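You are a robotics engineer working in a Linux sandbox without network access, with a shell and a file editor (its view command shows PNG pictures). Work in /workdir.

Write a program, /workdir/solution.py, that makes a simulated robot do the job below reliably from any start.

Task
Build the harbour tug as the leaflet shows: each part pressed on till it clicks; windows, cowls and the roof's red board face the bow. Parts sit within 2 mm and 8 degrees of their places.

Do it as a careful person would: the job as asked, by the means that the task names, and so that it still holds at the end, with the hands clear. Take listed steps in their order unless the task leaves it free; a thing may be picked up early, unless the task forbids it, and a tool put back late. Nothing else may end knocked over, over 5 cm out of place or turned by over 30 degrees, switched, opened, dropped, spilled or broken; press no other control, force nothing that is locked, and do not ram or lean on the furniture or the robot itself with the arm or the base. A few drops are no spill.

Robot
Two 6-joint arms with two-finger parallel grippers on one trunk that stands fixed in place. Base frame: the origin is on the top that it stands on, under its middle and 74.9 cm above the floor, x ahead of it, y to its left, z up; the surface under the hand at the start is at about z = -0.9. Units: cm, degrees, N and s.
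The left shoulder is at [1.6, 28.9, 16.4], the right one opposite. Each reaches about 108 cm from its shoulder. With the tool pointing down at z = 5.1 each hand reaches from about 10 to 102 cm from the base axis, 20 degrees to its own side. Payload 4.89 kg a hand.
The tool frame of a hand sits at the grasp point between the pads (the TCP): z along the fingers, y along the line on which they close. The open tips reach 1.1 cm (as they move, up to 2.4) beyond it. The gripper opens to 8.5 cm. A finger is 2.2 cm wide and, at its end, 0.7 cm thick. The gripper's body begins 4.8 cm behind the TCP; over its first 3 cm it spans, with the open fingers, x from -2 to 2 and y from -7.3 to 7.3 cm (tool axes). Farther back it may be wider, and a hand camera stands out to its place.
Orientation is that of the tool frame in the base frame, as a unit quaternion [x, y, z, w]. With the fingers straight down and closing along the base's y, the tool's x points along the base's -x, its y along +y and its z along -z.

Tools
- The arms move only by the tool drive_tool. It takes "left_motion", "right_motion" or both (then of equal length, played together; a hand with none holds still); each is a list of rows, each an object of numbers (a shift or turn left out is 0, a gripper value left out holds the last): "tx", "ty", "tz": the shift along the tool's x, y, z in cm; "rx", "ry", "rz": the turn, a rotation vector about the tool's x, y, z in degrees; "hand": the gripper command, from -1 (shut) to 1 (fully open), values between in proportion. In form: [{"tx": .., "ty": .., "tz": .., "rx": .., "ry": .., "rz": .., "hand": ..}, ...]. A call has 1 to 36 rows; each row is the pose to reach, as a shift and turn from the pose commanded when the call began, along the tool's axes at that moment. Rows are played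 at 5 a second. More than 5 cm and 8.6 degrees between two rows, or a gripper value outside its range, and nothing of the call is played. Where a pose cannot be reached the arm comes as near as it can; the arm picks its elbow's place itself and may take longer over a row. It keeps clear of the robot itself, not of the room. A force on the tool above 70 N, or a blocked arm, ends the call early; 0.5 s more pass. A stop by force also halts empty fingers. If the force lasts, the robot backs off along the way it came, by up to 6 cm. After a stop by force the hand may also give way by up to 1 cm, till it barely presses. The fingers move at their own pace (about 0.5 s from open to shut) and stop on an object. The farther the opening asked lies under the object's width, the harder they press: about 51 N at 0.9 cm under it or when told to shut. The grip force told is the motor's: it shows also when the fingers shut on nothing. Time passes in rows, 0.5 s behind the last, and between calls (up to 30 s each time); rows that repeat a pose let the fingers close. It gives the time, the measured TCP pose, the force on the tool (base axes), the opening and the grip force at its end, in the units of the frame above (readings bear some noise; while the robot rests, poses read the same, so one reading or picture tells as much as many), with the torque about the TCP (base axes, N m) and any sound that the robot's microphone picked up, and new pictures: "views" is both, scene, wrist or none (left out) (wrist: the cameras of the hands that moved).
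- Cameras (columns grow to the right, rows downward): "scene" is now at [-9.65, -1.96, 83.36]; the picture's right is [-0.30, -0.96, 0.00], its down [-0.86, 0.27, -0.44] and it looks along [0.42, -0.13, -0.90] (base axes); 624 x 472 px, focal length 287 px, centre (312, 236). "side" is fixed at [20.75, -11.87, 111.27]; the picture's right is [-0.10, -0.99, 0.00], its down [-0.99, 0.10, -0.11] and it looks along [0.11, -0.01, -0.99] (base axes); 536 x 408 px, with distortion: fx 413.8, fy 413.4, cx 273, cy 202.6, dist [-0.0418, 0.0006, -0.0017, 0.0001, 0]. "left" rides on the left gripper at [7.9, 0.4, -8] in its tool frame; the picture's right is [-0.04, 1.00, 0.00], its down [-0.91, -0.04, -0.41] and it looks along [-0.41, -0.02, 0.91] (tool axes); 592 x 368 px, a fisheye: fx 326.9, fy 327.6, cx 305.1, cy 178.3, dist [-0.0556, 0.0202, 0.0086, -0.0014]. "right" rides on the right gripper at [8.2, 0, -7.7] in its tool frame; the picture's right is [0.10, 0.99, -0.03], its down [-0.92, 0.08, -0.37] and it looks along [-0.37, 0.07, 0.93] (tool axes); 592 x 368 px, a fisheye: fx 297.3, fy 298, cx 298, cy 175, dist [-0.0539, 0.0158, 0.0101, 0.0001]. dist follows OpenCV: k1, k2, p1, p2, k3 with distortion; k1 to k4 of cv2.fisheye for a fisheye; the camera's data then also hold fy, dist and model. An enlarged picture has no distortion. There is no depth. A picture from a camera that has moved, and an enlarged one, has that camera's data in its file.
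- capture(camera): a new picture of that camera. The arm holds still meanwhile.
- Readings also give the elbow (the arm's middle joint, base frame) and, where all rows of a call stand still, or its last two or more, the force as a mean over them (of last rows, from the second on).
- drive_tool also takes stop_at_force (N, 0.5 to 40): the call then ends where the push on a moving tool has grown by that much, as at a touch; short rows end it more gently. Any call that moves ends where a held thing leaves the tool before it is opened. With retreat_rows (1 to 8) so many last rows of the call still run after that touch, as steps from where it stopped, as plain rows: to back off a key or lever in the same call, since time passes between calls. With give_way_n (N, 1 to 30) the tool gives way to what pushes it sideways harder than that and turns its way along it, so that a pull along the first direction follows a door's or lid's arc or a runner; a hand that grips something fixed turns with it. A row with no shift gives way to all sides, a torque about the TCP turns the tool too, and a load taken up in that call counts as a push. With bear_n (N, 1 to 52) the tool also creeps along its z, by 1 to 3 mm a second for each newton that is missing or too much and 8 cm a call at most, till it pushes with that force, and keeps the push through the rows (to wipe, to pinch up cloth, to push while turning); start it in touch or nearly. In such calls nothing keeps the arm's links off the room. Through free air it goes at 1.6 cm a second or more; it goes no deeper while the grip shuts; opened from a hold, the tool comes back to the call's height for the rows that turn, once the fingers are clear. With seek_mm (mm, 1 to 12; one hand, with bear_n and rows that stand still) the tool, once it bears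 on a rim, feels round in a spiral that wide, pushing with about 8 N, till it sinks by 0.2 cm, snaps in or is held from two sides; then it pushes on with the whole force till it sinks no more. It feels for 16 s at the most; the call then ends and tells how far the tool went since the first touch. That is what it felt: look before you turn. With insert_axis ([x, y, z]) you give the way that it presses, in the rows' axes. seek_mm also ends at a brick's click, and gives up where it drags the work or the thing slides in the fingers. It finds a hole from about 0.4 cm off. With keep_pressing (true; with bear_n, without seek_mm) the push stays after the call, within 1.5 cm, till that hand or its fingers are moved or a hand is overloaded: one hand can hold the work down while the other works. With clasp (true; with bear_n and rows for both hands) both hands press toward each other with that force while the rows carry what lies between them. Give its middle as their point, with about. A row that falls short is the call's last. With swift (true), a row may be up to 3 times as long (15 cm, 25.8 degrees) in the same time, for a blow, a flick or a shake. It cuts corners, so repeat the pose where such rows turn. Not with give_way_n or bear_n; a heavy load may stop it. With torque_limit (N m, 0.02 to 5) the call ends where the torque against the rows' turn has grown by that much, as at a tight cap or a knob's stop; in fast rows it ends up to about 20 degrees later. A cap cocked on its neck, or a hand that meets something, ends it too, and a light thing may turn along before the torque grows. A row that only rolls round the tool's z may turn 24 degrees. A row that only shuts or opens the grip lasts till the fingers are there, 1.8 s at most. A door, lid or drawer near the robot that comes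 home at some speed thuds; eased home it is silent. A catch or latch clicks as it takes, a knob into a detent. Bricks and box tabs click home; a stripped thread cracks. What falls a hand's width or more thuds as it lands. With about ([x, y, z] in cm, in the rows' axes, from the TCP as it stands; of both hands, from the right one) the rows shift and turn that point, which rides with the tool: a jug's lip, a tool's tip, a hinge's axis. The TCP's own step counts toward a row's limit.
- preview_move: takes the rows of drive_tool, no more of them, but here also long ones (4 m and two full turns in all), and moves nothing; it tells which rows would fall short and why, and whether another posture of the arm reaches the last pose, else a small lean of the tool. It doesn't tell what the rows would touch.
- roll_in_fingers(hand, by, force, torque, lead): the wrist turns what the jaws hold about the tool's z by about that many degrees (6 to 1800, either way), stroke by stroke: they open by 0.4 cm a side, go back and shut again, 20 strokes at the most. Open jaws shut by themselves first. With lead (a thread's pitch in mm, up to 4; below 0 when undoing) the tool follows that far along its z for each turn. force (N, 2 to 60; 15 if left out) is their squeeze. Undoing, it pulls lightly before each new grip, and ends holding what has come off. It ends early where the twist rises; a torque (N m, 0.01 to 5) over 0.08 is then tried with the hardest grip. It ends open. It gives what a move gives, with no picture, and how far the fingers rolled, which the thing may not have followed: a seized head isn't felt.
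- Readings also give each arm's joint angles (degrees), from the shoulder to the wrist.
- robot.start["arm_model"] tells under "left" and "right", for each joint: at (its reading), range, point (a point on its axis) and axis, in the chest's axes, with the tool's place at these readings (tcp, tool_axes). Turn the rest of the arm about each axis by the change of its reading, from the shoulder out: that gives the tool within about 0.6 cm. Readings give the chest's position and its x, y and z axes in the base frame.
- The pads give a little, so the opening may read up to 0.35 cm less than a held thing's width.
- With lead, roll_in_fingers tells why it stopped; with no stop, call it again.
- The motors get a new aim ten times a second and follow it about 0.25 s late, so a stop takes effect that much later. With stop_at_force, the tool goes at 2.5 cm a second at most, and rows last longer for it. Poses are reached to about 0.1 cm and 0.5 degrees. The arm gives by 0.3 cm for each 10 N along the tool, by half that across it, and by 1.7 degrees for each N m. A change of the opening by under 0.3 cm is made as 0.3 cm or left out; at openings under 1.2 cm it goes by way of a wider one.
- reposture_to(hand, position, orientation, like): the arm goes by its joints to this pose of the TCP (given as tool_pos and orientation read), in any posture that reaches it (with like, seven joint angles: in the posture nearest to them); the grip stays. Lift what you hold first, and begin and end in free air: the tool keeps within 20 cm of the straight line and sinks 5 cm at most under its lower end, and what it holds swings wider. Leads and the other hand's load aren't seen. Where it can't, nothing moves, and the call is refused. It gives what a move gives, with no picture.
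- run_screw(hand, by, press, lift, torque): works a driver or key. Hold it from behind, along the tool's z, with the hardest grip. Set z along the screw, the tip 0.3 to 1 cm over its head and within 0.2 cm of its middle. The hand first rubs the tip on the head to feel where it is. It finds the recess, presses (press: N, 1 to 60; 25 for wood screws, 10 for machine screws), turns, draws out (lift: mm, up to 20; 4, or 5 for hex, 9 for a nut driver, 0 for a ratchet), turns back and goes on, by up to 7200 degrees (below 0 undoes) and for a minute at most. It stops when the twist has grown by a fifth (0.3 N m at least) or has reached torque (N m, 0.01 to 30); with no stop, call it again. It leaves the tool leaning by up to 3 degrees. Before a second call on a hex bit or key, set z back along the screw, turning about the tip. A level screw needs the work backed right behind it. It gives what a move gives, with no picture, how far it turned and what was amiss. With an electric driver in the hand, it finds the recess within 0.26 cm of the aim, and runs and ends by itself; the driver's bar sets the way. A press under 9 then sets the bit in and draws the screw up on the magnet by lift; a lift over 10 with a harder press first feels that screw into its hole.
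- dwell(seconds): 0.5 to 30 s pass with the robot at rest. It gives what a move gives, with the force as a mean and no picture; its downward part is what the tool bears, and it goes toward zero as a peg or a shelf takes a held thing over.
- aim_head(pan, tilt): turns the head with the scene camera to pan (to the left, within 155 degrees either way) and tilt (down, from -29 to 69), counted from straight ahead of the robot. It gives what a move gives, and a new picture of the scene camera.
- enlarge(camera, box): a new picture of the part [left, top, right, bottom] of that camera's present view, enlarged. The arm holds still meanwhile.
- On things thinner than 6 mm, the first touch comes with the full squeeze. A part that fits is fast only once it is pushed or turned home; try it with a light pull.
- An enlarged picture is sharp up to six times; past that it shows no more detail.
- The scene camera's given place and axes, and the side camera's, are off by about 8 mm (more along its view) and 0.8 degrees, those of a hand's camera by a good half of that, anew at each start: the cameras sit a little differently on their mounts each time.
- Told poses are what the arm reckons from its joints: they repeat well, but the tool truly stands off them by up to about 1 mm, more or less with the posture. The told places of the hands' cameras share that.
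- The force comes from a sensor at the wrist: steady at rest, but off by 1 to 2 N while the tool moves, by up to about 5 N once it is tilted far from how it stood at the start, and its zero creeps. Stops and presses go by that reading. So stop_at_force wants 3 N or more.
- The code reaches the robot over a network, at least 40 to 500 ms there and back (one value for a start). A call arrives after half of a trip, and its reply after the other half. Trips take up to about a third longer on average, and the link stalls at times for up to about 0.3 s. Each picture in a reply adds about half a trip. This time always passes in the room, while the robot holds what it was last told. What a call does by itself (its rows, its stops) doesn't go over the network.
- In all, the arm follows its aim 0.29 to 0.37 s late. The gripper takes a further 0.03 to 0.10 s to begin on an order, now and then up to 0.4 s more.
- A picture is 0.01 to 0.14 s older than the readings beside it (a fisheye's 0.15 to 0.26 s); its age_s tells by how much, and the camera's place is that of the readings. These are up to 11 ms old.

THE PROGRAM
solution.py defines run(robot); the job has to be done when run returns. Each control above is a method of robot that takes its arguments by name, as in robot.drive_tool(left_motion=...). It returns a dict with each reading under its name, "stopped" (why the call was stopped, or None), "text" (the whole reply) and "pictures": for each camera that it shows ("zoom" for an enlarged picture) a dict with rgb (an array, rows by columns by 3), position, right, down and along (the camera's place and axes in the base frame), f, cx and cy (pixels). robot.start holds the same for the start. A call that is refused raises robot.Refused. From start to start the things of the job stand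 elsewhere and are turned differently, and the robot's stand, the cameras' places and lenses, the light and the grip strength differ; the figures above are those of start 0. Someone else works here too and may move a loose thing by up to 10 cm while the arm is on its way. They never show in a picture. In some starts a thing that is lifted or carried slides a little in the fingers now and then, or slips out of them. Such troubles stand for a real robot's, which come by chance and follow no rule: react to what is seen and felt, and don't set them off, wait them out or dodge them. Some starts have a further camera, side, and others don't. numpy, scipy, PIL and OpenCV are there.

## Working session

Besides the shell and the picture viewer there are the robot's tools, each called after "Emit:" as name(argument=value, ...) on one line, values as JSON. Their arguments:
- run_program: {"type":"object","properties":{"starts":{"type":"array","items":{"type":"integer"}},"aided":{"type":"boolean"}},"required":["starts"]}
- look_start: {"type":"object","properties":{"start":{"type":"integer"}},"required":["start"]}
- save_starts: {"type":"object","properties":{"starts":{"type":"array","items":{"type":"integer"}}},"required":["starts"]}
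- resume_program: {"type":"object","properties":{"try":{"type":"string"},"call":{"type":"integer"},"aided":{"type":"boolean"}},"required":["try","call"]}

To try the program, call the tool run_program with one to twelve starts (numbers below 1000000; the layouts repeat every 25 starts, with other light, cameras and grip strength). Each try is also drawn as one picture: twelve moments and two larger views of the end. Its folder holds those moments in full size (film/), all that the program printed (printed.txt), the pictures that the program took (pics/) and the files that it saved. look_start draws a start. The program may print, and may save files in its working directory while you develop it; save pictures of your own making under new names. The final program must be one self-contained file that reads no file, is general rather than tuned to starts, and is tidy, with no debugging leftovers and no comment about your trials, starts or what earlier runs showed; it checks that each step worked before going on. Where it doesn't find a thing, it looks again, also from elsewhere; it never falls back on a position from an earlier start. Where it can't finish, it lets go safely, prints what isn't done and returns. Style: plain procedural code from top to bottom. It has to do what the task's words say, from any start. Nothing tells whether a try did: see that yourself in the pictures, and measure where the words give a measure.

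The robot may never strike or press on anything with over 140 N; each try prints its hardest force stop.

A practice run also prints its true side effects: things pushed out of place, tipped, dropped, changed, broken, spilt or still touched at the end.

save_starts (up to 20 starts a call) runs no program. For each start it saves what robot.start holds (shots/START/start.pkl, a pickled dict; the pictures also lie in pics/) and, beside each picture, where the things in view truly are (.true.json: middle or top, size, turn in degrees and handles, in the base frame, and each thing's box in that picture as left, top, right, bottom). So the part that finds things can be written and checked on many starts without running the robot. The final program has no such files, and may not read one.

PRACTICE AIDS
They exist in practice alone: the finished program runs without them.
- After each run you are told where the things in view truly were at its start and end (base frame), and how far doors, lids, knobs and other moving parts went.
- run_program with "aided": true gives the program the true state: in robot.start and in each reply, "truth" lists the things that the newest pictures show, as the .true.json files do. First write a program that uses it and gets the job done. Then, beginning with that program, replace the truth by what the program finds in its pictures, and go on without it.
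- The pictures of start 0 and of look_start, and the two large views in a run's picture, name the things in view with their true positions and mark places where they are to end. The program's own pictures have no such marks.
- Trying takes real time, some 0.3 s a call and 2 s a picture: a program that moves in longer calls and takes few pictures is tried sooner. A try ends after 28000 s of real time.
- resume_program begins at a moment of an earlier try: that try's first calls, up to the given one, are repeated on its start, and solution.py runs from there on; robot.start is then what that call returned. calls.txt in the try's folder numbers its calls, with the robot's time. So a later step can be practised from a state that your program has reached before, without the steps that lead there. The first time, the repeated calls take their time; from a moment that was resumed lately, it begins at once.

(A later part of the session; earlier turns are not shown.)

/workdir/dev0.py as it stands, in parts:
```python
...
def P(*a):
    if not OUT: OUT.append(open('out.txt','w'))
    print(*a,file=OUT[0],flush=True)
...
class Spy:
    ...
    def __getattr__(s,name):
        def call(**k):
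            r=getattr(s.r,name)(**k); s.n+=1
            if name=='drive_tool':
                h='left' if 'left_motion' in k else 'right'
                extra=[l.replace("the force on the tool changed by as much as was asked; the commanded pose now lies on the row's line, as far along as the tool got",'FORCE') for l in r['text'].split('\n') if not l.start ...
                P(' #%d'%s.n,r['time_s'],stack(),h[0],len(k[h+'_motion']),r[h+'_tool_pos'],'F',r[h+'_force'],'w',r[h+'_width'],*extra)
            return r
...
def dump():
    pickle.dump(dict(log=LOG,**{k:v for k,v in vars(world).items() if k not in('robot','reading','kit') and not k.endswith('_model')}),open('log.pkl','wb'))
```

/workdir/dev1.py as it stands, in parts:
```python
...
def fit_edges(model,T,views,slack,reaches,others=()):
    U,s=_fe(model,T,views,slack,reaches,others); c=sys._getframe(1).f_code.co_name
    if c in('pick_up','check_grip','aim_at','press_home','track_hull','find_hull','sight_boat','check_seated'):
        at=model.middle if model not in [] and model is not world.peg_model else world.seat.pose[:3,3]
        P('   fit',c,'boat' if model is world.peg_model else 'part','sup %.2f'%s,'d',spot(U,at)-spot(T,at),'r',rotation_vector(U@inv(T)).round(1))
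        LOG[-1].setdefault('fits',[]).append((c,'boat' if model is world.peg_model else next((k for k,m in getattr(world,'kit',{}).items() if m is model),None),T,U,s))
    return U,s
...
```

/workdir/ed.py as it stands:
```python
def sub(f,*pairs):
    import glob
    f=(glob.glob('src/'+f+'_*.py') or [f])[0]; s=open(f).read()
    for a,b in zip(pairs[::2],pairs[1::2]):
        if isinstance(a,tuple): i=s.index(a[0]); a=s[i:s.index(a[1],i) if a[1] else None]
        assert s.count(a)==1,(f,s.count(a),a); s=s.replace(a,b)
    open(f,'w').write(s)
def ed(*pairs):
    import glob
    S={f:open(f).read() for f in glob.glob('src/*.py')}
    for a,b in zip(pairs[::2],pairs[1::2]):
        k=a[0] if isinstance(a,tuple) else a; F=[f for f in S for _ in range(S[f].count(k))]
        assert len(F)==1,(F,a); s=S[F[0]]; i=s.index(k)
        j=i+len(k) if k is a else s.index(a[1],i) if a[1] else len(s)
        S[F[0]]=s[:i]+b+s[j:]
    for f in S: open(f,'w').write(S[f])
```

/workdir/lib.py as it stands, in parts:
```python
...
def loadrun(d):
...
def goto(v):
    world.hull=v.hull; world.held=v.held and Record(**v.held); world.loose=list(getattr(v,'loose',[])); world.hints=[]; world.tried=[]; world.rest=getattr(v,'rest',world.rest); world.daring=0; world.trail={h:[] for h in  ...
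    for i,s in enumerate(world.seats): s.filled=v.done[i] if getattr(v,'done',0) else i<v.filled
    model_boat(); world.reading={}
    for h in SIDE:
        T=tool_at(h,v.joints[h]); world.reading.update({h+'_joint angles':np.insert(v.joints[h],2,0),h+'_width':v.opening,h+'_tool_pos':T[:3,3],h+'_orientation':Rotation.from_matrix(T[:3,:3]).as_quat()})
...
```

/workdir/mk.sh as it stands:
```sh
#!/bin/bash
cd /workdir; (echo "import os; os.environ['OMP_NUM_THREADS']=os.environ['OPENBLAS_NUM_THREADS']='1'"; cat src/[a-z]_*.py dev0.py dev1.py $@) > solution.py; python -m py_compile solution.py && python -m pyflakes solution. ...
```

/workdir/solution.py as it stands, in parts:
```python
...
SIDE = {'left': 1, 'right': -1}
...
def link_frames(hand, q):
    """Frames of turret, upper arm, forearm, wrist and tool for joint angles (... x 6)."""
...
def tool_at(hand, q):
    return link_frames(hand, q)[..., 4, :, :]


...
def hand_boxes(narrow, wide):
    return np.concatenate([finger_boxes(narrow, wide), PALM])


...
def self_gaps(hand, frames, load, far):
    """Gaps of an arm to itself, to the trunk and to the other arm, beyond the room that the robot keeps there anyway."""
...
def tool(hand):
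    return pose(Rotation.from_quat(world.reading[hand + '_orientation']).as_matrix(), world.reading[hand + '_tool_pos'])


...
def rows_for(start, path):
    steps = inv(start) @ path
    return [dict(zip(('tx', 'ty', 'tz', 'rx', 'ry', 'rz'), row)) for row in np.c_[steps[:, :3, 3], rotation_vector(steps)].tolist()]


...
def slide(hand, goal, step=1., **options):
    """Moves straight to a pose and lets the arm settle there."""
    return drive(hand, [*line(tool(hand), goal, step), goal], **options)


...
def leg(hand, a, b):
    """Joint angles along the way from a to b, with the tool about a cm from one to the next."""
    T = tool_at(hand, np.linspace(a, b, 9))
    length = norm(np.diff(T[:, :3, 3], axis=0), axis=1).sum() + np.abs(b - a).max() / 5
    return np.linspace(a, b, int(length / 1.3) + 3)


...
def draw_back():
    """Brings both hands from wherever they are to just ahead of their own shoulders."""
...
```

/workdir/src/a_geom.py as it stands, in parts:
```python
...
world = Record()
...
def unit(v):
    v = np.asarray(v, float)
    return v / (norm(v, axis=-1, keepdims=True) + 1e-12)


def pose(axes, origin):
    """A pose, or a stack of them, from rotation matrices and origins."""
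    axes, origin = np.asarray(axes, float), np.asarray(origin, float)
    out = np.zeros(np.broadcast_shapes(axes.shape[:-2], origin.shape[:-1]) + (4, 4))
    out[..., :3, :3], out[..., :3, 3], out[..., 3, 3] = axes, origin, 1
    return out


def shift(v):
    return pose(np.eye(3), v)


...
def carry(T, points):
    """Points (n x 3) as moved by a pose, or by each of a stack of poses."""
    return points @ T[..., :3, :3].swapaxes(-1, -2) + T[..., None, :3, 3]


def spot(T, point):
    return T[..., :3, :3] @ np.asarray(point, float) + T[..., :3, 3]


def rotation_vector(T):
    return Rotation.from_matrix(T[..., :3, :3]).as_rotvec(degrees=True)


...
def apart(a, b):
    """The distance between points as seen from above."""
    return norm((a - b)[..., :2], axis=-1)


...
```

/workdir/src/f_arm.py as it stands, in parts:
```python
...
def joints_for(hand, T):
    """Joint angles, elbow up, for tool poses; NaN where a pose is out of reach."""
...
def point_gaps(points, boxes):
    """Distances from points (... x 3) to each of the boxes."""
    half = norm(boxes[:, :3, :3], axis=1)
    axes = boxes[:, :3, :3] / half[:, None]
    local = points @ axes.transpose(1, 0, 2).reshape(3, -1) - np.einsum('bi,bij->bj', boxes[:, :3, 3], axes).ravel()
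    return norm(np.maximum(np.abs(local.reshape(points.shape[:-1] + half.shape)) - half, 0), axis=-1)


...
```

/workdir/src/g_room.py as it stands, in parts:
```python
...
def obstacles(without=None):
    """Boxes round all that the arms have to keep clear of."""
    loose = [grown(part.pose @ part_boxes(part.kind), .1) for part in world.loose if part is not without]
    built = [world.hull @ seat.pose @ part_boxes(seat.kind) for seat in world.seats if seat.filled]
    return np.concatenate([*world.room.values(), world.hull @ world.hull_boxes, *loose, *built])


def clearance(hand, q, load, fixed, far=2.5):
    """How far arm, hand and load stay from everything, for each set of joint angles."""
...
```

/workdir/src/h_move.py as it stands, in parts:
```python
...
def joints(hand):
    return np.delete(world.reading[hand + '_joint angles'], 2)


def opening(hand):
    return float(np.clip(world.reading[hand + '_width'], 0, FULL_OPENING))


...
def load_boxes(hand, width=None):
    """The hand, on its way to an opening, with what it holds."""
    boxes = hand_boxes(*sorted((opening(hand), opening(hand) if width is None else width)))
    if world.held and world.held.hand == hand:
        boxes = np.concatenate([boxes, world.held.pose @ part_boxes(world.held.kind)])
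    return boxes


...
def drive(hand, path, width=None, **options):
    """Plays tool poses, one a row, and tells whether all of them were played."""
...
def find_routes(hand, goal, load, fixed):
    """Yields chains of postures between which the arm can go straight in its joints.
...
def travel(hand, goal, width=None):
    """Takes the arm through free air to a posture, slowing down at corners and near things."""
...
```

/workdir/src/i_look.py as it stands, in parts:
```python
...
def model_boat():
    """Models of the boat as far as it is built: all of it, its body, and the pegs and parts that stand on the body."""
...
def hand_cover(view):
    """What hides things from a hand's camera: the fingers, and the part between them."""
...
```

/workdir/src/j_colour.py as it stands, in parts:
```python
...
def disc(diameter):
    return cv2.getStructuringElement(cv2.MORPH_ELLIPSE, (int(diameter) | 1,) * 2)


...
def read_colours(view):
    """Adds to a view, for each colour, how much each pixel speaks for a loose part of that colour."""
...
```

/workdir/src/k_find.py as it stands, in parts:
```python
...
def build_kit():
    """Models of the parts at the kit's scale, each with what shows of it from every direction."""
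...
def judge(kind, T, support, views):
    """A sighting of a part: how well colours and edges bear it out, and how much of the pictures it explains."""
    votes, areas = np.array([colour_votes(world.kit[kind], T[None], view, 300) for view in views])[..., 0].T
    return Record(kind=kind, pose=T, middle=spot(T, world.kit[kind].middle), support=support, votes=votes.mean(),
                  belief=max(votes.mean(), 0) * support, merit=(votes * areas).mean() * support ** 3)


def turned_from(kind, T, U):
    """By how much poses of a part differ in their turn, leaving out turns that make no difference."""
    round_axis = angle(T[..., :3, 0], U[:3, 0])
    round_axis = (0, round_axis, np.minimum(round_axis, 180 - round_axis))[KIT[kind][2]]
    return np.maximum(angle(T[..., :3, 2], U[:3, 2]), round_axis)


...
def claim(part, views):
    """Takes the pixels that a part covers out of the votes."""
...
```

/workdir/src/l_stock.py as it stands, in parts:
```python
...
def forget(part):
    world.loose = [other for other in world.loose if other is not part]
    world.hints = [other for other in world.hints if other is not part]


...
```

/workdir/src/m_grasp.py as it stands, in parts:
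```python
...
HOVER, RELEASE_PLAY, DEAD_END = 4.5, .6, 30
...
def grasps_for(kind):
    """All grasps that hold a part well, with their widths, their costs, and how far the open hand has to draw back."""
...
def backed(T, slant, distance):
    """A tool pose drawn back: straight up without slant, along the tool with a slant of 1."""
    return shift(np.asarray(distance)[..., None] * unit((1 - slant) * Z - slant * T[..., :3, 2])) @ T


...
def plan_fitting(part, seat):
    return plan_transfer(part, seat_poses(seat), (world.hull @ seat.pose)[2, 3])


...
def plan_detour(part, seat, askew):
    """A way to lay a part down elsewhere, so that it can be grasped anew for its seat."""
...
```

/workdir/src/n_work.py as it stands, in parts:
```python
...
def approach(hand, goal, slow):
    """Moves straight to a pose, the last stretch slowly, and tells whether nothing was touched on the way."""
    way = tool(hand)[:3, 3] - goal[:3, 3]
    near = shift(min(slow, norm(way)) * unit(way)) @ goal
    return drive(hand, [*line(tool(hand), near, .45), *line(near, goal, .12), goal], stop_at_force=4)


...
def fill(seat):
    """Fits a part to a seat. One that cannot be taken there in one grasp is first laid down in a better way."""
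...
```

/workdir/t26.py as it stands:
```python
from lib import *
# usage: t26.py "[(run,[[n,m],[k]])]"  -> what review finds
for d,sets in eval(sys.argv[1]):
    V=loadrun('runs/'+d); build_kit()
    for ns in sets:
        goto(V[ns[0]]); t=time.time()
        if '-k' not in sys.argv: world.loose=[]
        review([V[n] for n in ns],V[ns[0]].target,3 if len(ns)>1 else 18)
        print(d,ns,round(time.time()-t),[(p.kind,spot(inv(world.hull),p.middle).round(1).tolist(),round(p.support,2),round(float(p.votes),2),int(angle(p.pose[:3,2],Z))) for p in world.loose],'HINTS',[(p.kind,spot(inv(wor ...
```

```bash
cd /workdir && export OMP_NUM_THREADS=1 && cat > t34.py <<'EOF'
from lib import *
import re
cases=[]
for d in sorted(glob.glob('runs/024_*')):
    V=loadrun(d); build_kit(); L=open(d+'/out.txt').read().split('\n'); seen=set()
    for i,l in enumerate(L):
        if l.startswith('=====SEAT'): sn=int(l.split()[1])
        if 'no free way' in l and l.split()[2] in('aim_at','lay_down','pick_up') and (sn,l) not in seen:
            seen.add((sn,l)); w=l.split()[2]
            n=int(next(x for x in L[i::-1] if x.startswith('photo')).split()[1]); pl=next(x for x in L[i::-1] if x.startswith('PLAN'))
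            v=V[n+(w=='pick_up')]; goto(v); seat=world.seats[sn]
            mid=np.array([float(x) for x in re.findall(r'-?\d+\.\d*',pl)[:3]]); part=min(world.loose,key=lambda p:norm(p.middle-mid))
            loose=world.loose; goto(V[n]); world.loose=loose; grasps_for.cache_clear()
            plan=plan_fitting(part,seat) if 'PLAN fit' in pl else plan_detour(part,seat,False) or plan_detour(part,seat,True)
            if not plan: print('none',d,sn); continue
            h=plan.hand
            if w=='pick_up':
                goal=joints_for(h,backed(plan.source@plan.grasp,plan.slant,plan.depth if plan.slant else HOVER)); load=load_boxes(h,plan.width+plan.play)
            else:
                q0=joints_for(h,backed(plan.source@plan.grasp,plan.slant,plan.depth if plan.slant else HOVER)); world.reading[h+'_joint angles']=np.insert(q0,2,0); world.reading[h+'_width']=plan.width
                world.held=Record(hand=h,kind=part.kind,pose=inv(plan.grasp)); forget(part); load=load_boxes(h); goal=joints_for(h,shift(HOVER*Z)@plan.target@plan.grasp)
            routes=list(islice(find_routes(h,goal,load,obstacles()),2))
            print(d,sn,w,h,joints(h).round(),goal.round(),[len(r) for r in routes],pl[-70:],(plan.target@plan.grasp)[:3,3],flush=True)
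            for r in routes: cases.append(dict(tag=f'{d[-3:]} {sn} {w}',hand=h,route=np.array(r).round(2).tolist(),rest={k:x.round(2).tolist() for k,x in world.rest.items()},width=float(opening(h))))
json.dump(cases,open('cases.json','w'))
EOF
timeout 560 python t34.py
```

```text
runs/024_start100 8 aim_at left [ -2.  -9. 143.  89.  89.   0.] [29. 21. 98. 78. 70. 22.] [2, 2] y 1.2 slant 0.0 w 2.12 from [17.81 28.71  2.18] to [30.26  2.4   8.43] [32.199  2.417  8.543]
runs/024_start100 13 pick_up right [-42.  -3. 135.  92.  94. -76.] [-47. -30. 152. 101. 100. 156.] [4, 3] slant 0.0 w 1.32 from [ 21.27 -44.82   1.82] to [ 37.77 -41.13   2.83] [ 37.773 -41.132   2.833]
runs/024_start100 14 pick_up right [  4.  -6. 151. 109. 130. -42.] [-62. -19. 147. 105. 109. -36.] [2, 2] slant 0.0 w 4.29 from [ 18.27 -53.99   2.85] to [ 31.3  -14.64  10.64] [ 31.297 -14.148  10.539]
runs/024_start101 1 pick_up left [-101.   -8.  144.   90.   89.  -46.] [-20.  -6. 146.  97. 120. -25.] [] y 1.8 slant 0.0 w 1.53 from [19.03 45.45  2.04] to [29.36 43.44  4.09] [29.355 43.444  4.094]
runs/024_start101 5 lay_down right [ 26.  -0. 147. 103. 133. -36.] [ 15.  14. 118.  91. 111. 157.] [4, 3] slant 0.0 w 3.33 from [ 22.49 -37.66   2.14] to [ 35.95 -29.34   3.27] [ 35.946 -29.339   3.267]
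runs/024_start101 11 aim_at left [-11.   2. 133. 117. 116. 124.] [ 58.  26.  95.  66. 120. -19.] [4, 3] y 1.2 slant 0.0 w 1.22 from [38.44 45.23  3.36] to [26.49  6.53  9.4 ] [26.487  6.532  9.399]
runs/024_start103 2 lay_down right [-35. -32. 151. 108.  87.  80.] [-19. -29. 151. 118.  91. -10.] [2, 2] slant 0.0 w 1.33 from [ 28.55 -39.86   3.46] to [ 30.68 -37.35   3.64] [ 30.49  -36.569   3.638]
runs/024_start103 3 pick_up right [  9.  -9. 140.  96.  73.   2.] [ 95.   1. 155. 149. 141. -81.] [4, 6] .2 slant 0.0 w 2.74 from [  8.61 -17.2    1.9 ] to [34.35 -0.51  8.4 ] [31.047 -0.249  7.865]
runs/024_start103 3 aim_at right [ 98.   4. 154. 146. 145. -75.] [ 59.  10. 130. 159. 123.  58.] [4, 4] .2 slant 0.0 w 2.74 from [  9.26 -17.18   2.27] to [30.85 -0.23  7.61] [31.047 -0.249  7.865]
runs/024_start106 3 aim_at left [ 97.  10. 157. 156. 150. -77.] [ 55.  10. 127. 154. 115.  53.] [4, 4] y 1.2 slant 0.0 w 2.61 from [10.76 17.96  1.52] to [32.07 -1.37  7.43] [32.068 -1.369  7.433]
runs/024_start106 14 aim_at right [-37. -16. 143.  97.  91.  -1.] [  47.  -10.  143.  155.  111. -138.] [4, 3] .2 slant 0.0 w 4.10 from [ 26.76 -41.35   3.23] to [29.36 -9.98  9.8 ] [29.124 -9.987  9.761]
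```

```bash
cd /workdir && grep PARK runs/024_*/out.txt | cut -c1-130 && (cat src/[a-z]_*.py; echo "CASES=$(cat cases.json)"; cat <<'EOF'
def run(robot):
    vars(world).update(robot=robot, reading=robot.start, clicks=0, daring=0, held=None, dropped=None, loose=[], hints=[],rest={})
    draw_back(); out=open('out.txt','w')
    for c in CASES:
        for h in SIDE:
            if np.abs(joints(h)-c['rest'][h]).max()>2: slide(h,tool_at(h,c['rest'][h]),3)
            world.rest[h]=np.array(c['rest'][h])
        h=c['hand']; route=np.array(c['route']); load=hand_boxes(c['width'],c['width'])
        q=np.vstack([leg(h,a,b) for a,b in zip(route,route[1:])]); q=np.vstack([np.linspace(joints(h),route[0],11)[1:],q[np.linspace(1,len(q)-1,20).astype(int)]])
        fr=link_frames(h,q); r=robot.preview_move(**{h+'_motion':rows_for(tool(h),fr[:,4])})
        print(c['tag'],h,self_gaps(h,fr,load,3).round(1).tolist()[7:],'\n   ',r['text'],file=out,flush=True)
EOF
) > solution.py
```

```text
runs/024_start100/out.txt:PARK left None [-23.   -17.12 108.31  91.19  90.   -23.  ]
runs/024_start100/out.txt:PARK right None [-23.   -17.12 108.31  91.19  90.   -23.  ]
runs/024_start101/out.txt:PARK left None [-23.   -17.12 108.31  91.19  90.   -23.  ]
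runs/024_start101/out.txt:PARK right None [-28.03 -46.91 120.97  74.06  90.   -28.03]
runs/024_start103/out.txt:PARK left None [-23.   -17.12 108.31  91.19  90.   -23.  ]
runs/024_start103/out.txt:PARK right None [-23.   -17.12 108.31  91.19  90.   -23.  ]
runs/024_start106/out.txt:PARK left None [-23.   -17.12 108.31  91.19  90.   -23.  ]
runs/024_start106/out.txt:PARK right None [-23.   -17.12 108.31  91.19  90.   -23.  ]
```

Emit:
run_program(starts=[103])

```text
start 103: the program ran to its end; ended at 24 s after 28 calls; force stops 0; side effects: none; picture: runs/025_start103/film.png
truly, at the start (base frame, cm): deckhouse middle [43.0, -2.4, 2.2], turned 77.0 degrees; towing winch middle [48.7, 27.6, 2.0], turned 51.0 degrees; engine hatch middle [41.2, -14.3, 1.4], turned 91.0 degrees; lifeboat middle [54.2, 42.7, 0.8], turned 149.0 degrees; anchor windlass middle [47.8, -39.2, 0.6], turned -6.0 degrees; wheelhouse middle [34.5, -47.6, 1.9], turned 100.0 degrees; wheelhouse roof middle [21.5, -29.5, 1.3], turned -127.0 degrees; signal mast middle [39.3, 20.8, 1.0], turned -152.0 degrees; roof beacon middle [42.9, -48.2, 0.4], turned -179.0 degrees; smokestack middle [36.5, 43.6, 1.2], turned -150.0 degrees; smokestack crown middle [35.0, 37.5, 1.2], turned -95.0 degrees; bollard middle [47.7, 16.5, 1.2], turned 44.0 degrees; bollard middle [30.1, 35.4, 1.2], turned -89.0 degrees; bollard middle [27.7, -40.6, 1.2], turned -24.0 degrees; life raft middle [25.5, 40.5, 1.2], turned -124.0 degrees; life raft middle [14.5, -24.8, 0.4], turned -127.0 degrees
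truly, at the end (base frame, cm): deckhouse middle [43.0, -2.4, 2.2], turned 77.0 degrees; towing winch middle [48.7, 27.6, 2.0], turned 51.0 degrees; engine hatch middle [41.2, -14.3, 1.4], turned 91.0 degrees; lifeboat middle [54.2, 42.7, 0.8], turned 149.0 degrees; anchor windlass middle [47.8, -39.2, 0.6], turned -6.0 degrees; wheelhouse middle [34.5, -47.6, 1.9], turned 100.0 degrees; wheelhouse roof middle [21.5, -29.5, 1.3], turned -127.0 degrees; signal mast middle [39.3, 20.8, 1.0], turned -152.0 degrees; roof beacon middle [42.9, -48.2, 0.4], turned -179.0 degrees; smokestack middle [36.5, 43.6, 1.2], turned -150.0 degrees; smokestack crown middle [35.0, 37.5, 1.2], turned -95.0 degrees; bollard middle [47.7, 16.5, 1.2], turned 44.0 degrees; bollard middle [30.1, 35.4, 1.2], turned -89.0 degrees; bollard middle [27.7, -40.6, 1.2], turned -24.0 degrees; life raft middle [25.5, 40.5, 1.2], turned -124.0 degrees; life raft middle [14.5, -24.8, 0.4], turned -127.0 degrees
```

```bash
cd /workdir && cut -c1-420 runs/025_start103/out.txt
```

```text
100 8 aim_at left [3.0, 3.0, 1.0, 2.0, 3.0, 3.0, 3.0, 3.0, 3.0, 3.0, 3.0, 3.0, 3.0, 3.0, 3.0, 3.0, 3.0, 3.0, 3.0, 3.0, 3.0, 3.0, 3.0] 
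    every row is in reach
100 8 aim_at left [3.0, 3.0, 1.0, 2.0, 3.0, 3.0, 3.0, 3.0, 3.0, 3.0, 3.0, 3.0, 3.0, 3.0, 3.0, 3.0, 3.0, 3.0, 3.0, 3.0, 3.0, 3.0, 3.0] 
    every row is in reach
100 13 pick_up right [3.0, 3.0, 3.0, 3.0, 3.0, 3.0, 3.0, 3.0, 3.0, 3.0, 3.0, 3.0, 3.0, 3.0, 3.0, 2.8, 2.0, 1.8, 1.6, 1.9, 1.9, 1.8, 0.5] 
    right hand would fall short: row 25 (row 25: the arm would meet the robot's body; short by 0.4 cm and 218.0 degrees; another posture of the arm reaches the last pose)
100 13 pick_up right [3.0, 3.0, 3.0, 3.0, 3.0, 3.0, 3.0, 3.0, 3.0, 3.0, 3.0, 3.0, 3.0, 3.0, 3.0, 3.0, 3.0, 2.4, 1.7, 1.2, 1.2, 1.4, 0.5] 
    right hand would fall short: row 29 (row 29: the arm would meet the robot's body; short by 0.7 cm and 253.0 degrees; another posture of the arm reaches the last pose)
100 14 pick_up right [3.0, 3.0, 0.8, 0.9, 1.0, 1.0, 1.1, 1.2, 1.3, 1.5, 1.6, 1.8, 2.0, 2.2, 2.5, 2.7, 3.0, 3.0, 3.0, 3.0, 3.0, 3.0, 3.0] 
    every row is in reach
100 14 pick_up right [3.0, 3.0, 0.8, 0.9, 1.0, 1.0, 1.1, 1.2, 1.3, 1.5, 1.6, 1.8, 2.0, 2.2, 2.5, 2.7, 3.0, 3.0, 3.0, 3.0, 3.0, 3.0, 3.0] 
    every row is in reach
101 5 lay_down right [3.0, 3.0, 2.5, 2.4, 2.3, 2.1, 2.1, 2.8, 3.0, 3.0, 3.0, 3.0, 3.0, 3.0, 3.0, 3.0, 3.0, 3.0, 3.0, 3.0, 3.0, 3.0, 3.0] 
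    every row is in reach
101 5 lay_down right [3.0, 3.0, 2.5, 2.5, 2.3, 2.3, 3.0, 3.0, 3.0, 3.0, 3.0, 3.0, 3.0, 3.0, 3.0, 3.0, 3.0, 3.0, 3.0, 3.0, 3.0, 3.0, 3.0] 
    every row is in reach
101 11 aim_at left [3.0, 3.0, 3.0, 3.0, 3.0, 3.0, 3.0, 3.0, 3.0, 3.0, 3.0, 3.0, 3.0, 3.0, 3.0, 3.0, 3.0, 3.0, 3.0, 3.0, 2.2, 1.6, 1.9] 
    every row is in reach
101 11 aim_at left [3.0, 3.0, 3.0, 3.0, 3.0, 3.0, 3.0, 3.0, 3.0, 3.0, 3.0, 3.0, 3.0, 3.0, 3.0, 3.0, 3.0, 3.0, 3.0, 2.7, 2.2, 1.9, 1.9] 
    every row is in reach
103 2 lay_down right [3.0, 3.0, 2.6, 2.8, 2.8, 3.0, 3.0, 3.0, 3.0, 3.0, 3.0, 3.0, 2.6, 2.6, 2.3, 2.1, 2.0, 2.2, 2.5, 2.6, 2.8, 2.8, 3.0] 
    every row is in reach
103 2 lay_down right [3.0, 3.0, 2.6, 2.8, 2.8, 3.0, 3.0, 3.0, 3.0, 3.0, 3.0, 3.0, 2.6, 2.6, 2.3, 2.1, 2.0, 2.2, 2.5, 2.6, 2.8, 2.8, 3.0] 
    every row is in reach
103 3 pick_up right [3.0, 3.0, 3.0, 3.0, 3.0, 3.0, 3.0, 3.0, 3.0, 3.0, 3.0, 3.0, 3.0, 3.0, 3.0, 3.0, 1.3, 2.2, 3.0, 3.0, 3.0, 2.6, 1.8] 
    every row is in reach
103 3 pick_up right [3.0, 3.0, 3.0, 3.0, 3.0, 3.0, 3.0, 3.0, 3.0, 3.0, 3.0, 1.9, 0.8, 0.7, 1.0, 1.6, 2.1, 1.0, 1.3, 2.8, 2.5, 3.0, 1.8] 
    every row is in reach
103 3 aim_at right [-1.3, 1.8, 2.5, 2.4, 1.8, 1.1, 0.8, 1.1, 1.3, 1.6, 1.8, 2.0, 2.2, 2.9, 3.0, 3.0, 3.0, 3.0, 3.0, 3.0, 3.0, 3.0, 3.0] 
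    every row is in reach
103 3 aim_at right [-1.3, 1.8, 2.5, 2.4, 1.8, 1.1, 0.8, 1.1, 1.3, 1.6, 1.8, 2.0, 2.2, 2.9, 3.0, 3.0, 3.0, 3.0, 3.0, 3.0, 3.0, 3.0, 3.0] 
    every row is in reach
106 3 aim_at left [-0.7, 2.6, 0.5, 0.7, 1.3, 1.7, 1.6, 1.6, 1.7, 1.8, 2.0, 2.5, 2.6, 2.1, 1.7, 1.4, 1.3, 1.2, 3.0, 3.0, 3.0, 3.0, 3.0] 
    every row is in reach
106 3 aim_at left [-0.7, 2.6, 0.5, 0.7, 1.1, 1.0, 1.0, 1.4, 2.1, 2.6, 1.5, 3.0, 0.8, 1.6, 2.6, 1.8, 2.4, 2.4, 1.1, 1.5, 3.0, 3.0, 3.0] 
    every row is in reach
106 14 aim_at right [3.0, 3.0, 2.8, 3.0, 3.0, 3.0, 3.0, 3.0, 3.0, 3.0, 3.0, 3.0, 3.0, 3.0, 3.0, 3.0, 3.0, 3.0, 3.0, 3.0, 3.0, 3.0, 3.0] 
    right hand would fall short: row 29, 30 (row 29: joint 6 at its end (1 is at the shoulder); short by 0.2 cm and 39.0 degrees; another posture of the arm reaches the last pose)
106 14 aim_at right [3.0, 3.0, 2.8, 3.0, 3.0, 3.0, 3.0, 3.0, 3.0, 3.0, 3.0, 3.0, 3.0, 3.0, 3.0, 3.0, 3.0, 3.0, 3.0, 3.0, 3.0, 3.0, 3.0] 
    right hand would fall short: row 30 (row 30: joint 6 at its end (1 is at the shoulder); short by 0.3 cm and 39.0 degrees; another posture of the arm reaches the last pose)
```

```bash
cd /workdir && export OMP_NUM_THREADS=1 && cat > /tmp/e.py <<'EOF'
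import sys; sys.path.insert(0,'/workdir')
from ed import ed
ed(('def rows_for(start, path):','def drive('),'''def rows_for(start, path):
    """Rows of drive_tool for tool poses, with turns that run on smoothly past half a circle."""
    steps = inv(start) @ path
    turns = rotation_vector(steps)
    for last, vector in zip(turns, turns[1:]):
        vector -= 360 * unit(vector) * (norm(vector - last) > 180)
    return [dict(zip(('tx', 'ty', 'tz', 'rx', 'ry', 'rz'), row)) for row in np.c_[steps[:, :3, 3], turns].tolist()]


''',
'''    if width is not None and clearance(hand, joints(hand)[None], load, fixed)[0] < .3:
        travel(hand, goal)
''','''    here, there = clearance(hand, np.array([joints(hand), goal]), load, fixed)
    if width is not None and min(here, there) < .3:
        if here > there:
            drive(hand, [tool(hand)], width)
        travel(hand, goal)
''',
('''    seen, support = fit_edges(model, standing, [view], (.1, .1, .1, .05''','''    if not approach(hand, shift(-.45 * Z) @ T, 1.4):'''),'',
'''"""Sees that a part stands on its peg, and presses on it, harder and harder, till all parts so far have clicked.''',
'''"""Feels whether a part stands on its peg, and presses on it, harder and harder, till all parts so far have clicked.''',
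'''    near = (apart(points, target) < radius) & (point_gaps(points, world.room['bench']).min(1) > .5) & (points[:, 0] > -5)
''','''    near = (apart(points, target) < radius) & (point_gaps(points, world.room['bench']).min(1) > .5)
    near &= (points[:, 0] > -5) & (carry(inv(world.bench), points)[:, 1] < 65)
''',
'''def recognise(views, target, radius):''','''def seated_guesses(views, target, radius):
    """The fit of the next part as standing on its peg, if the views show that place closely."""
    seat = next(seat for seat in world.seats if not seat.filled)
    T = shift(.15 * Z) @ world.hull @ seat.pose
    if len(views) == 1 or apart(T[:3, 3], target) > radius:
        return []
    return [judge(seat.kind, *fit_edges(world.kit[seat.kind], T, views, (.1, .1, .15, .05, .05, .03), (.3, .18), boat_cover(world.hull)), views)]


def recognise(views, target, radius):''',
'''    found = []
    for _ in range(2):
        guesses = [Record(''','''    found, guesses = [], seated_guesses(views, target, radius)
    for _ in range(2):
        guesses += [Record(''',
'''def boat_cover(hull):
    return [(world.body_model, hull), (world.peg_model, hull)]


''','',
'''def spot_hull(view, height):''','''def boat_cover():
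    return [(world.body_model, world.hull), (world.peg_model, world.hull)]


def spot_hull(view, height):''',
'''(.3, .18), boat_cover(world.hull))''','''(.3, .18), boat_cover())''',
'''hand_cover(view) + boat_cover(world.hull))''','''hand_cover(view) + boat_cover())''')
EOF
python /tmp/e.py && cat > t35.py <<'EOF'
from lib import *
# seated_guesses on all inspect pairs that show the next seat (true or empty)
for d in sorted(glob.glob('runs/02[0124]_*')):
    V=loadrun(d); build_kit(); out=[]
    for a,b in zip(V,V[1:]):
        if 'inspect' in a.tag and 'inspect' in b.tag and norm(a.target-b.target)<1e-6 and a.n-1>=0 and norm(V[a.n-1].target-a.target)>1e-6:
            k=(a.done.index(False) if hasattr(a,'done') else a.filled)
            if apart(spot(a.hull,world.seats[k].pose[:3,3]),a.target)<4:
                goto(a); read_colours(a); read_colours(b); g=seated_guesses([a,b],a.target,4)[0]
                out.append('%d %s d%.1f s%.2f v%.2f'%(a.n,g.kind,apart(g.middle,a.target),g.support,g.votes))
                for v in(a,b): v.votes=v.tints=None; v.blurs={}
    print(d,out,flush=True)
EOF
python t35.py; python t26.py "[('024_start101',[[120,121]])]"
```

```text
runs/020_start36 ['92 cowl d0.1 s0.68 v0.58']
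runs/020_start38 ['113 green light d0.0 s0.78 v0.61', '118 green light d0.0 s0.77 v0.62', '123 green light d0.1 s0.80 v0.60']
runs/020_start41 ['123 green light d0.1 s0.83 v0.65']
runs/020_start57 ['92 cowl d0.0 s0.63 v0.56']
runs/021_start100 []
runs/021_start101 []
runs/021_start107 []
runs/021_start111 []
runs/022_start102 []
runs/022_start103 []
runs/024_start100 ['162 mast d0.1 s0.82 v0.85', '165 mast d0.0 s0.86 v0.89', '168 mast d0.1 s0.84 v0.87']
runs/024_start101 ['120 cowl d0.0 s0.56 v0.68', '204 cowl d1.3 s0.65 v0.53']
runs/024_start103 []
runs/024_start106 ['67 windlass d0.0 s0.75 v0.84']
024_start101 [120, 121] 5 [('cowl', [-3.5, -1.7, 4.7], np.float64(0.57), 0.63, 1)] HINTS []
```

```bash
cd /workdir && export OMP_NUM_THREADS=1 && cat > t36.py <<'EOF'
from lib import *
for d in sorted(glob.glob('runs/02[014]_*')):
    V=loadrun(d); build_kit(); out=[]
    for a in V:
        if 'press_home' in a.tag and a.filled==10 and not out:
            goto(a); world.seats[10].filled=True; model_boat(); read_colours(a); g=seated_guesses([a,a],a.target,9)[0]
            out.append('%d %s s%.2f v%.2f'%(a.n,g.kind,g.support,g.votes))
    print(d,out,flush=True)
EOF
python t36.py; cat t25.py; rm -f pics/a.png; python t25.py runs/024_start101 '[114,122,120]'
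```

```text
runs/020_start36 ['91 cowl s0.38 v-0.12']
runs/020_start38 ['94 cowl s0.34 v-0.21']
runs/020_start41 ['95 cowl s0.21 v0.38']
runs/020_start57 ['91 cowl s0.24 v0.08']
runs/021_start100 ['114 cowl s0.24 v-0.15']
runs/021_start101 []
runs/021_start107 ['100 cowl s0.21 v-0.16']
runs/021_start111 ['106 cowl s0.22 v-0.17']
runs/024_start100 ['104 cowl s0.28 v-0.18']
runs/024_start101 ['110 cowl s0.17 v-0.15']
runs/024_start103 ['123 cowl s0.20 v-0.25']
runs/024_start106 ['94 cowl s0.21 v-0.15']
from lib import *
from PIL import Image
ims=[]
for d,ns in eval(sys.argv[1]):
    V=loadrun('runs/'+d); build_kit()
    for n in ns:
        v=V[n]; world.hull=v.hull
        for i,s in enumerate(world.seats): s.filled=i<v.filled
        model_boat(); read_colours(v)
        ims.append(np.vstack([cv2.resize(v.rgb,(250,250),interpolation=cv2.INTER_AREA),cv2.resize(np.uint8(np.dstack([v.strange,np.clip(v.votes[COLOURS.index('white')][1:-1,1:-1],0,1),0*v.strange])*255),(250,250),interpolation=cv2.INTER_AREA)]))
Image.fromarray(np.hstack(ims)).save('pics/a.png')Traceback (most recent call last):
  File "/workdir/t25.py", line 4, in <module>
    for d,ns in eval(sys.argv[1]):
                ~~~~^^^^^^^^^^^^^
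  File "<string>", line 1
    runs/024_start101
            ^
SyntaxError: invalid decimal literal
```

```bash
cd /workdir && export OMP_NUM_THREADS=1 && sed -i 's/250,250/400,400/g' t25.py; python t25.py "[('024_start101',[114,122,120])]"
```

```text
(no output)
```

View /workdir/pics/a.png

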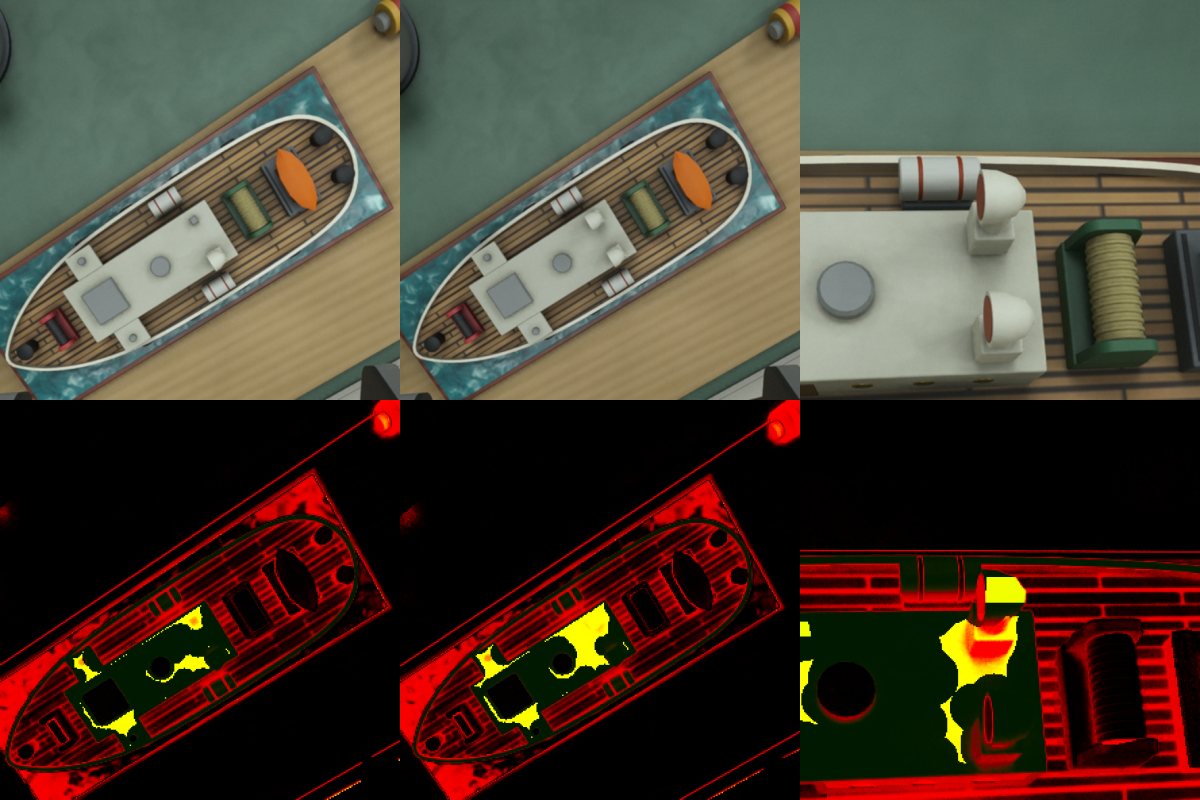

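```bash
cd /workdir && export OMP_NUM_THREADS=1 && cat > /tmp/e.py <<'EOF'
import sys; sys.path.insert(0,'/workdir')
from ed import ed
ed("disc(1.4 * view.density)) == 0))","disc(1.3 * view.density + 12)) == 0))",
"ridge > max(.015, 8 *","ridge > max(.02, 8 *",
"cv2.MORPH_CLOSE, disc(2 * view.density))","cv2.MORPH_CLOSE, disc(1.6 * view.density))")
EOF
python /tmp/e.py; rm pics/a.png; sed -i 's/400,400/256,256/g' t25.py; python t25.py "[('024_start101',[114,122,120]),('020_start36',[92,94])]"
```

```text
(no output)
```

View /workdir/pics/a.png

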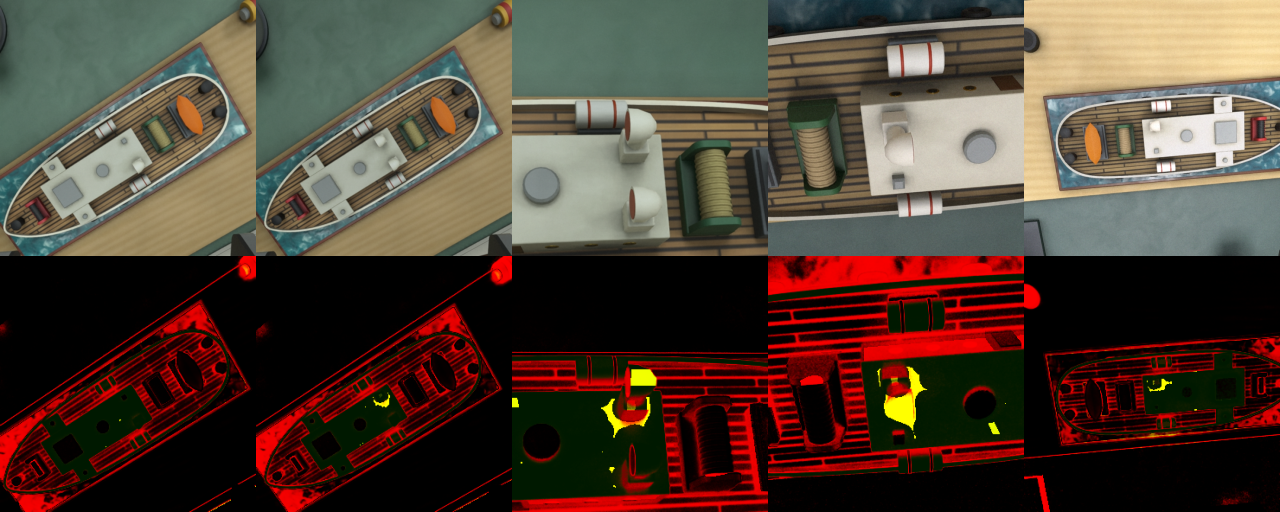

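```bash
cd /workdir && export OMP_NUM_THREADS=1 && cat > /tmp/e.py <<'EOF'
import sys; sys.path.insert(0,'/workdir')
from ed import ed
ed('''    home = spot(world.hull, seat.pose[:3, 3])
    for tilt in (25, 13, 37, None):
''','''    home = spot(world.hull @ seat.pose, world.kit[seat.kind].middle)
    for tilt in (25, 13, 37, None):
        world.hints.append(Record(kind=seat.kind, middle=home, votes=.4))
''')
EOF
python /tmp/e.py; python t26.py "[('024_start101',[[120,121],[122],[114]]),('020_start36',[[92,93],[94]]),('020_start57',[[92,93],[94]])]"
python - <<'EOF'
s=open('/workdir/dev0.py').read()
s=s.replace("            if name=='drive_tool':","            if name=='preview_move' and 'short' in r['text']: P(' PREVIEW',r['text'][:200])\n            if name=='drive_tool':")
open('/workdir/dev0.py','w').write(s)
EOF
./mk.sh
```

```text
024_start101 [120, 121] 2 [('cowl', [-3.5, -1.7, 4.7], np.float64(0.57), 0.26, 1)] HINTS []
024_start101 [122] 1 [] HINTS [('cowl', [-3.0, -1.0, 3.0], 0.39), ('cowl', [-4.0, -0.0, 3.0], 0.32), ('cowl', [-4.0, -1.0, 4.0], 0.64)]
024_start101 [114] 0 [] HINTS []
020_start36 [92, 93] 2 [('cowl', [-3.5, 1.8, 4.7], np.float64(0.67), 0.36, 0)] HINTS []
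020_start36 [94] 1 [] HINTS [('cowl', [-3.0, 1.0, 3.0], 0.37), ('cowl', [-3.0, 1.0, 3.0], 0.34), ('cowl', [-1.0, 1.0, 3.0], 0.24), ('cowl', [-2.0, 1.0, 5.0], 0.68)]
020_start57 [92, 93] 2 [] HINTS []
020_start57 [94] 0 [] HINTS []
```

```bash
cd /workdir && export OMP_NUM_THREADS=1 && cat > /tmp/e.py <<'EOF'
import sys; sys.path.insert(0,'/workdir')
from ed import ed
ed(('def seated_guesses(','def recognise('),'''def seated_part(views, target, radius):
    """A list with the next part in it, if close views show its edges where it would stand on its peg."""
    seat = next(seat for seat in world.seats if not seat.filled)
    T = shift(.15 * Z) @ world.hull @ seat.pose
    if len(views) == 1 or apart(T[:3, 3], target) > radius:
        return []
    T, support = fit_edges(world.kit[seat.kind], T, views, (.1, .1, .15, .05, .05, .03), (.3, .18), boat_cover())
    part = judge(seat.kind, T, support, views)
    return [part] if support > .5 and part.votes > 0 and is_on_seat(part, seat) else []


''',
'''    found, guesses = [], seated_guesses(views, target, radius)
    for _ in range(2):
        guesses += [Record(''','''    found = seated_part(views, target, radius)
    for part in found:
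        claim(part, views)
    for _ in range(2):
        guesses = [Record(''',
('def is_on_seat(','def fill('),'',
'def rest_angles(','''def is_on_seat(part, seat):
    home = world.hull @ seat.pose
    return norm((part.pose - home)[:3, 3]) < .45 and turned_from(seat.kind, part.pose, home) < 10


def rest_angles(''',
"ridge > max(.02, 8 *","ridge > max(.016, 6 *")
EOF
python /tmp/e.py; python t26.py "[('024_start101',[[120,121],[122],[114]]),('020_start36',[[92,93],[94]]),('020_start57',[[92,93],[94]])]"; rm pics/a.png;  python t25.py "[('020_start57',[92,93,94]),('024_start101',[114,120])]"
```

```text
024_start101 [120, 121] 3 [('cowl', [-3.5, -1.7, 4.7], np.float64(0.57), 0.4, 1)] HINTS []
024_start101 [122] 1 [] HINTS [('cowl', [-3.0, -1.0, 3.0], 0.53), ('cowl', [-3.0, -0.0, 3.0], 0.38), ('cowl', [-2.0, -1.0, 3.0], 0.31), ('cowl', [-2.0, 0.0, 3.0], 0.35), ('cowl', [-4.0, -1.0, 4.0], 0.65), ('cowl', [-2.0, -1.0, 5.0], 0.56)]
024_start101 [114] 0 [] HINTS []
020_start36 [92, 93] 3 [('cowl', [-3.5, 1.8, 4.7], np.float64(0.67), 0.33, 0)] HINTS []
020_start36 [94] 1 [] HINTS [('roof', [-2.0, 1.0, 5.0], 0.4), ('roof', [-3.0, 1.0, 5.0], 0.36), ('cowl', [-3.0, 1.0, 3.0], 0.54), ('cowl', [-1.0, 1.0, 3.0], 0.51), ('cowl', [-2.0, 1.0, 3.0], 0.42), ('cowl', [-2.0, 1.0, 4.0], 0.96), ('cowl', [-3.0, 1.0, 4.0], 0.58)]
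020_start57 [92, 93] 1 [('cowl', [-3.4, 1.7, 4.5], np.float64(0.65), 0.27, 2)] HINTS []
020_start57 [94] 0 [] HINTS []
```

View /workdir/pics/a.png

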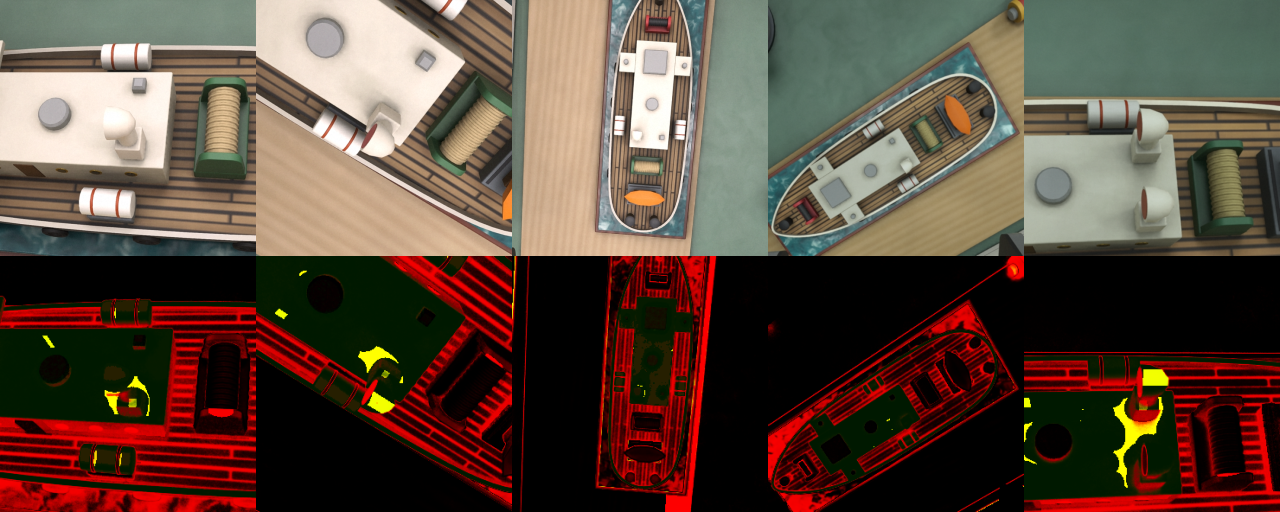

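```bash
cd /workdir && ./mk.sh; rm -rf keep/src_c; cp -r src keep/src_c; df -h /workdir | tail -1
```

```text
/dev/vda        252G  5.5G   76G   7% /
```

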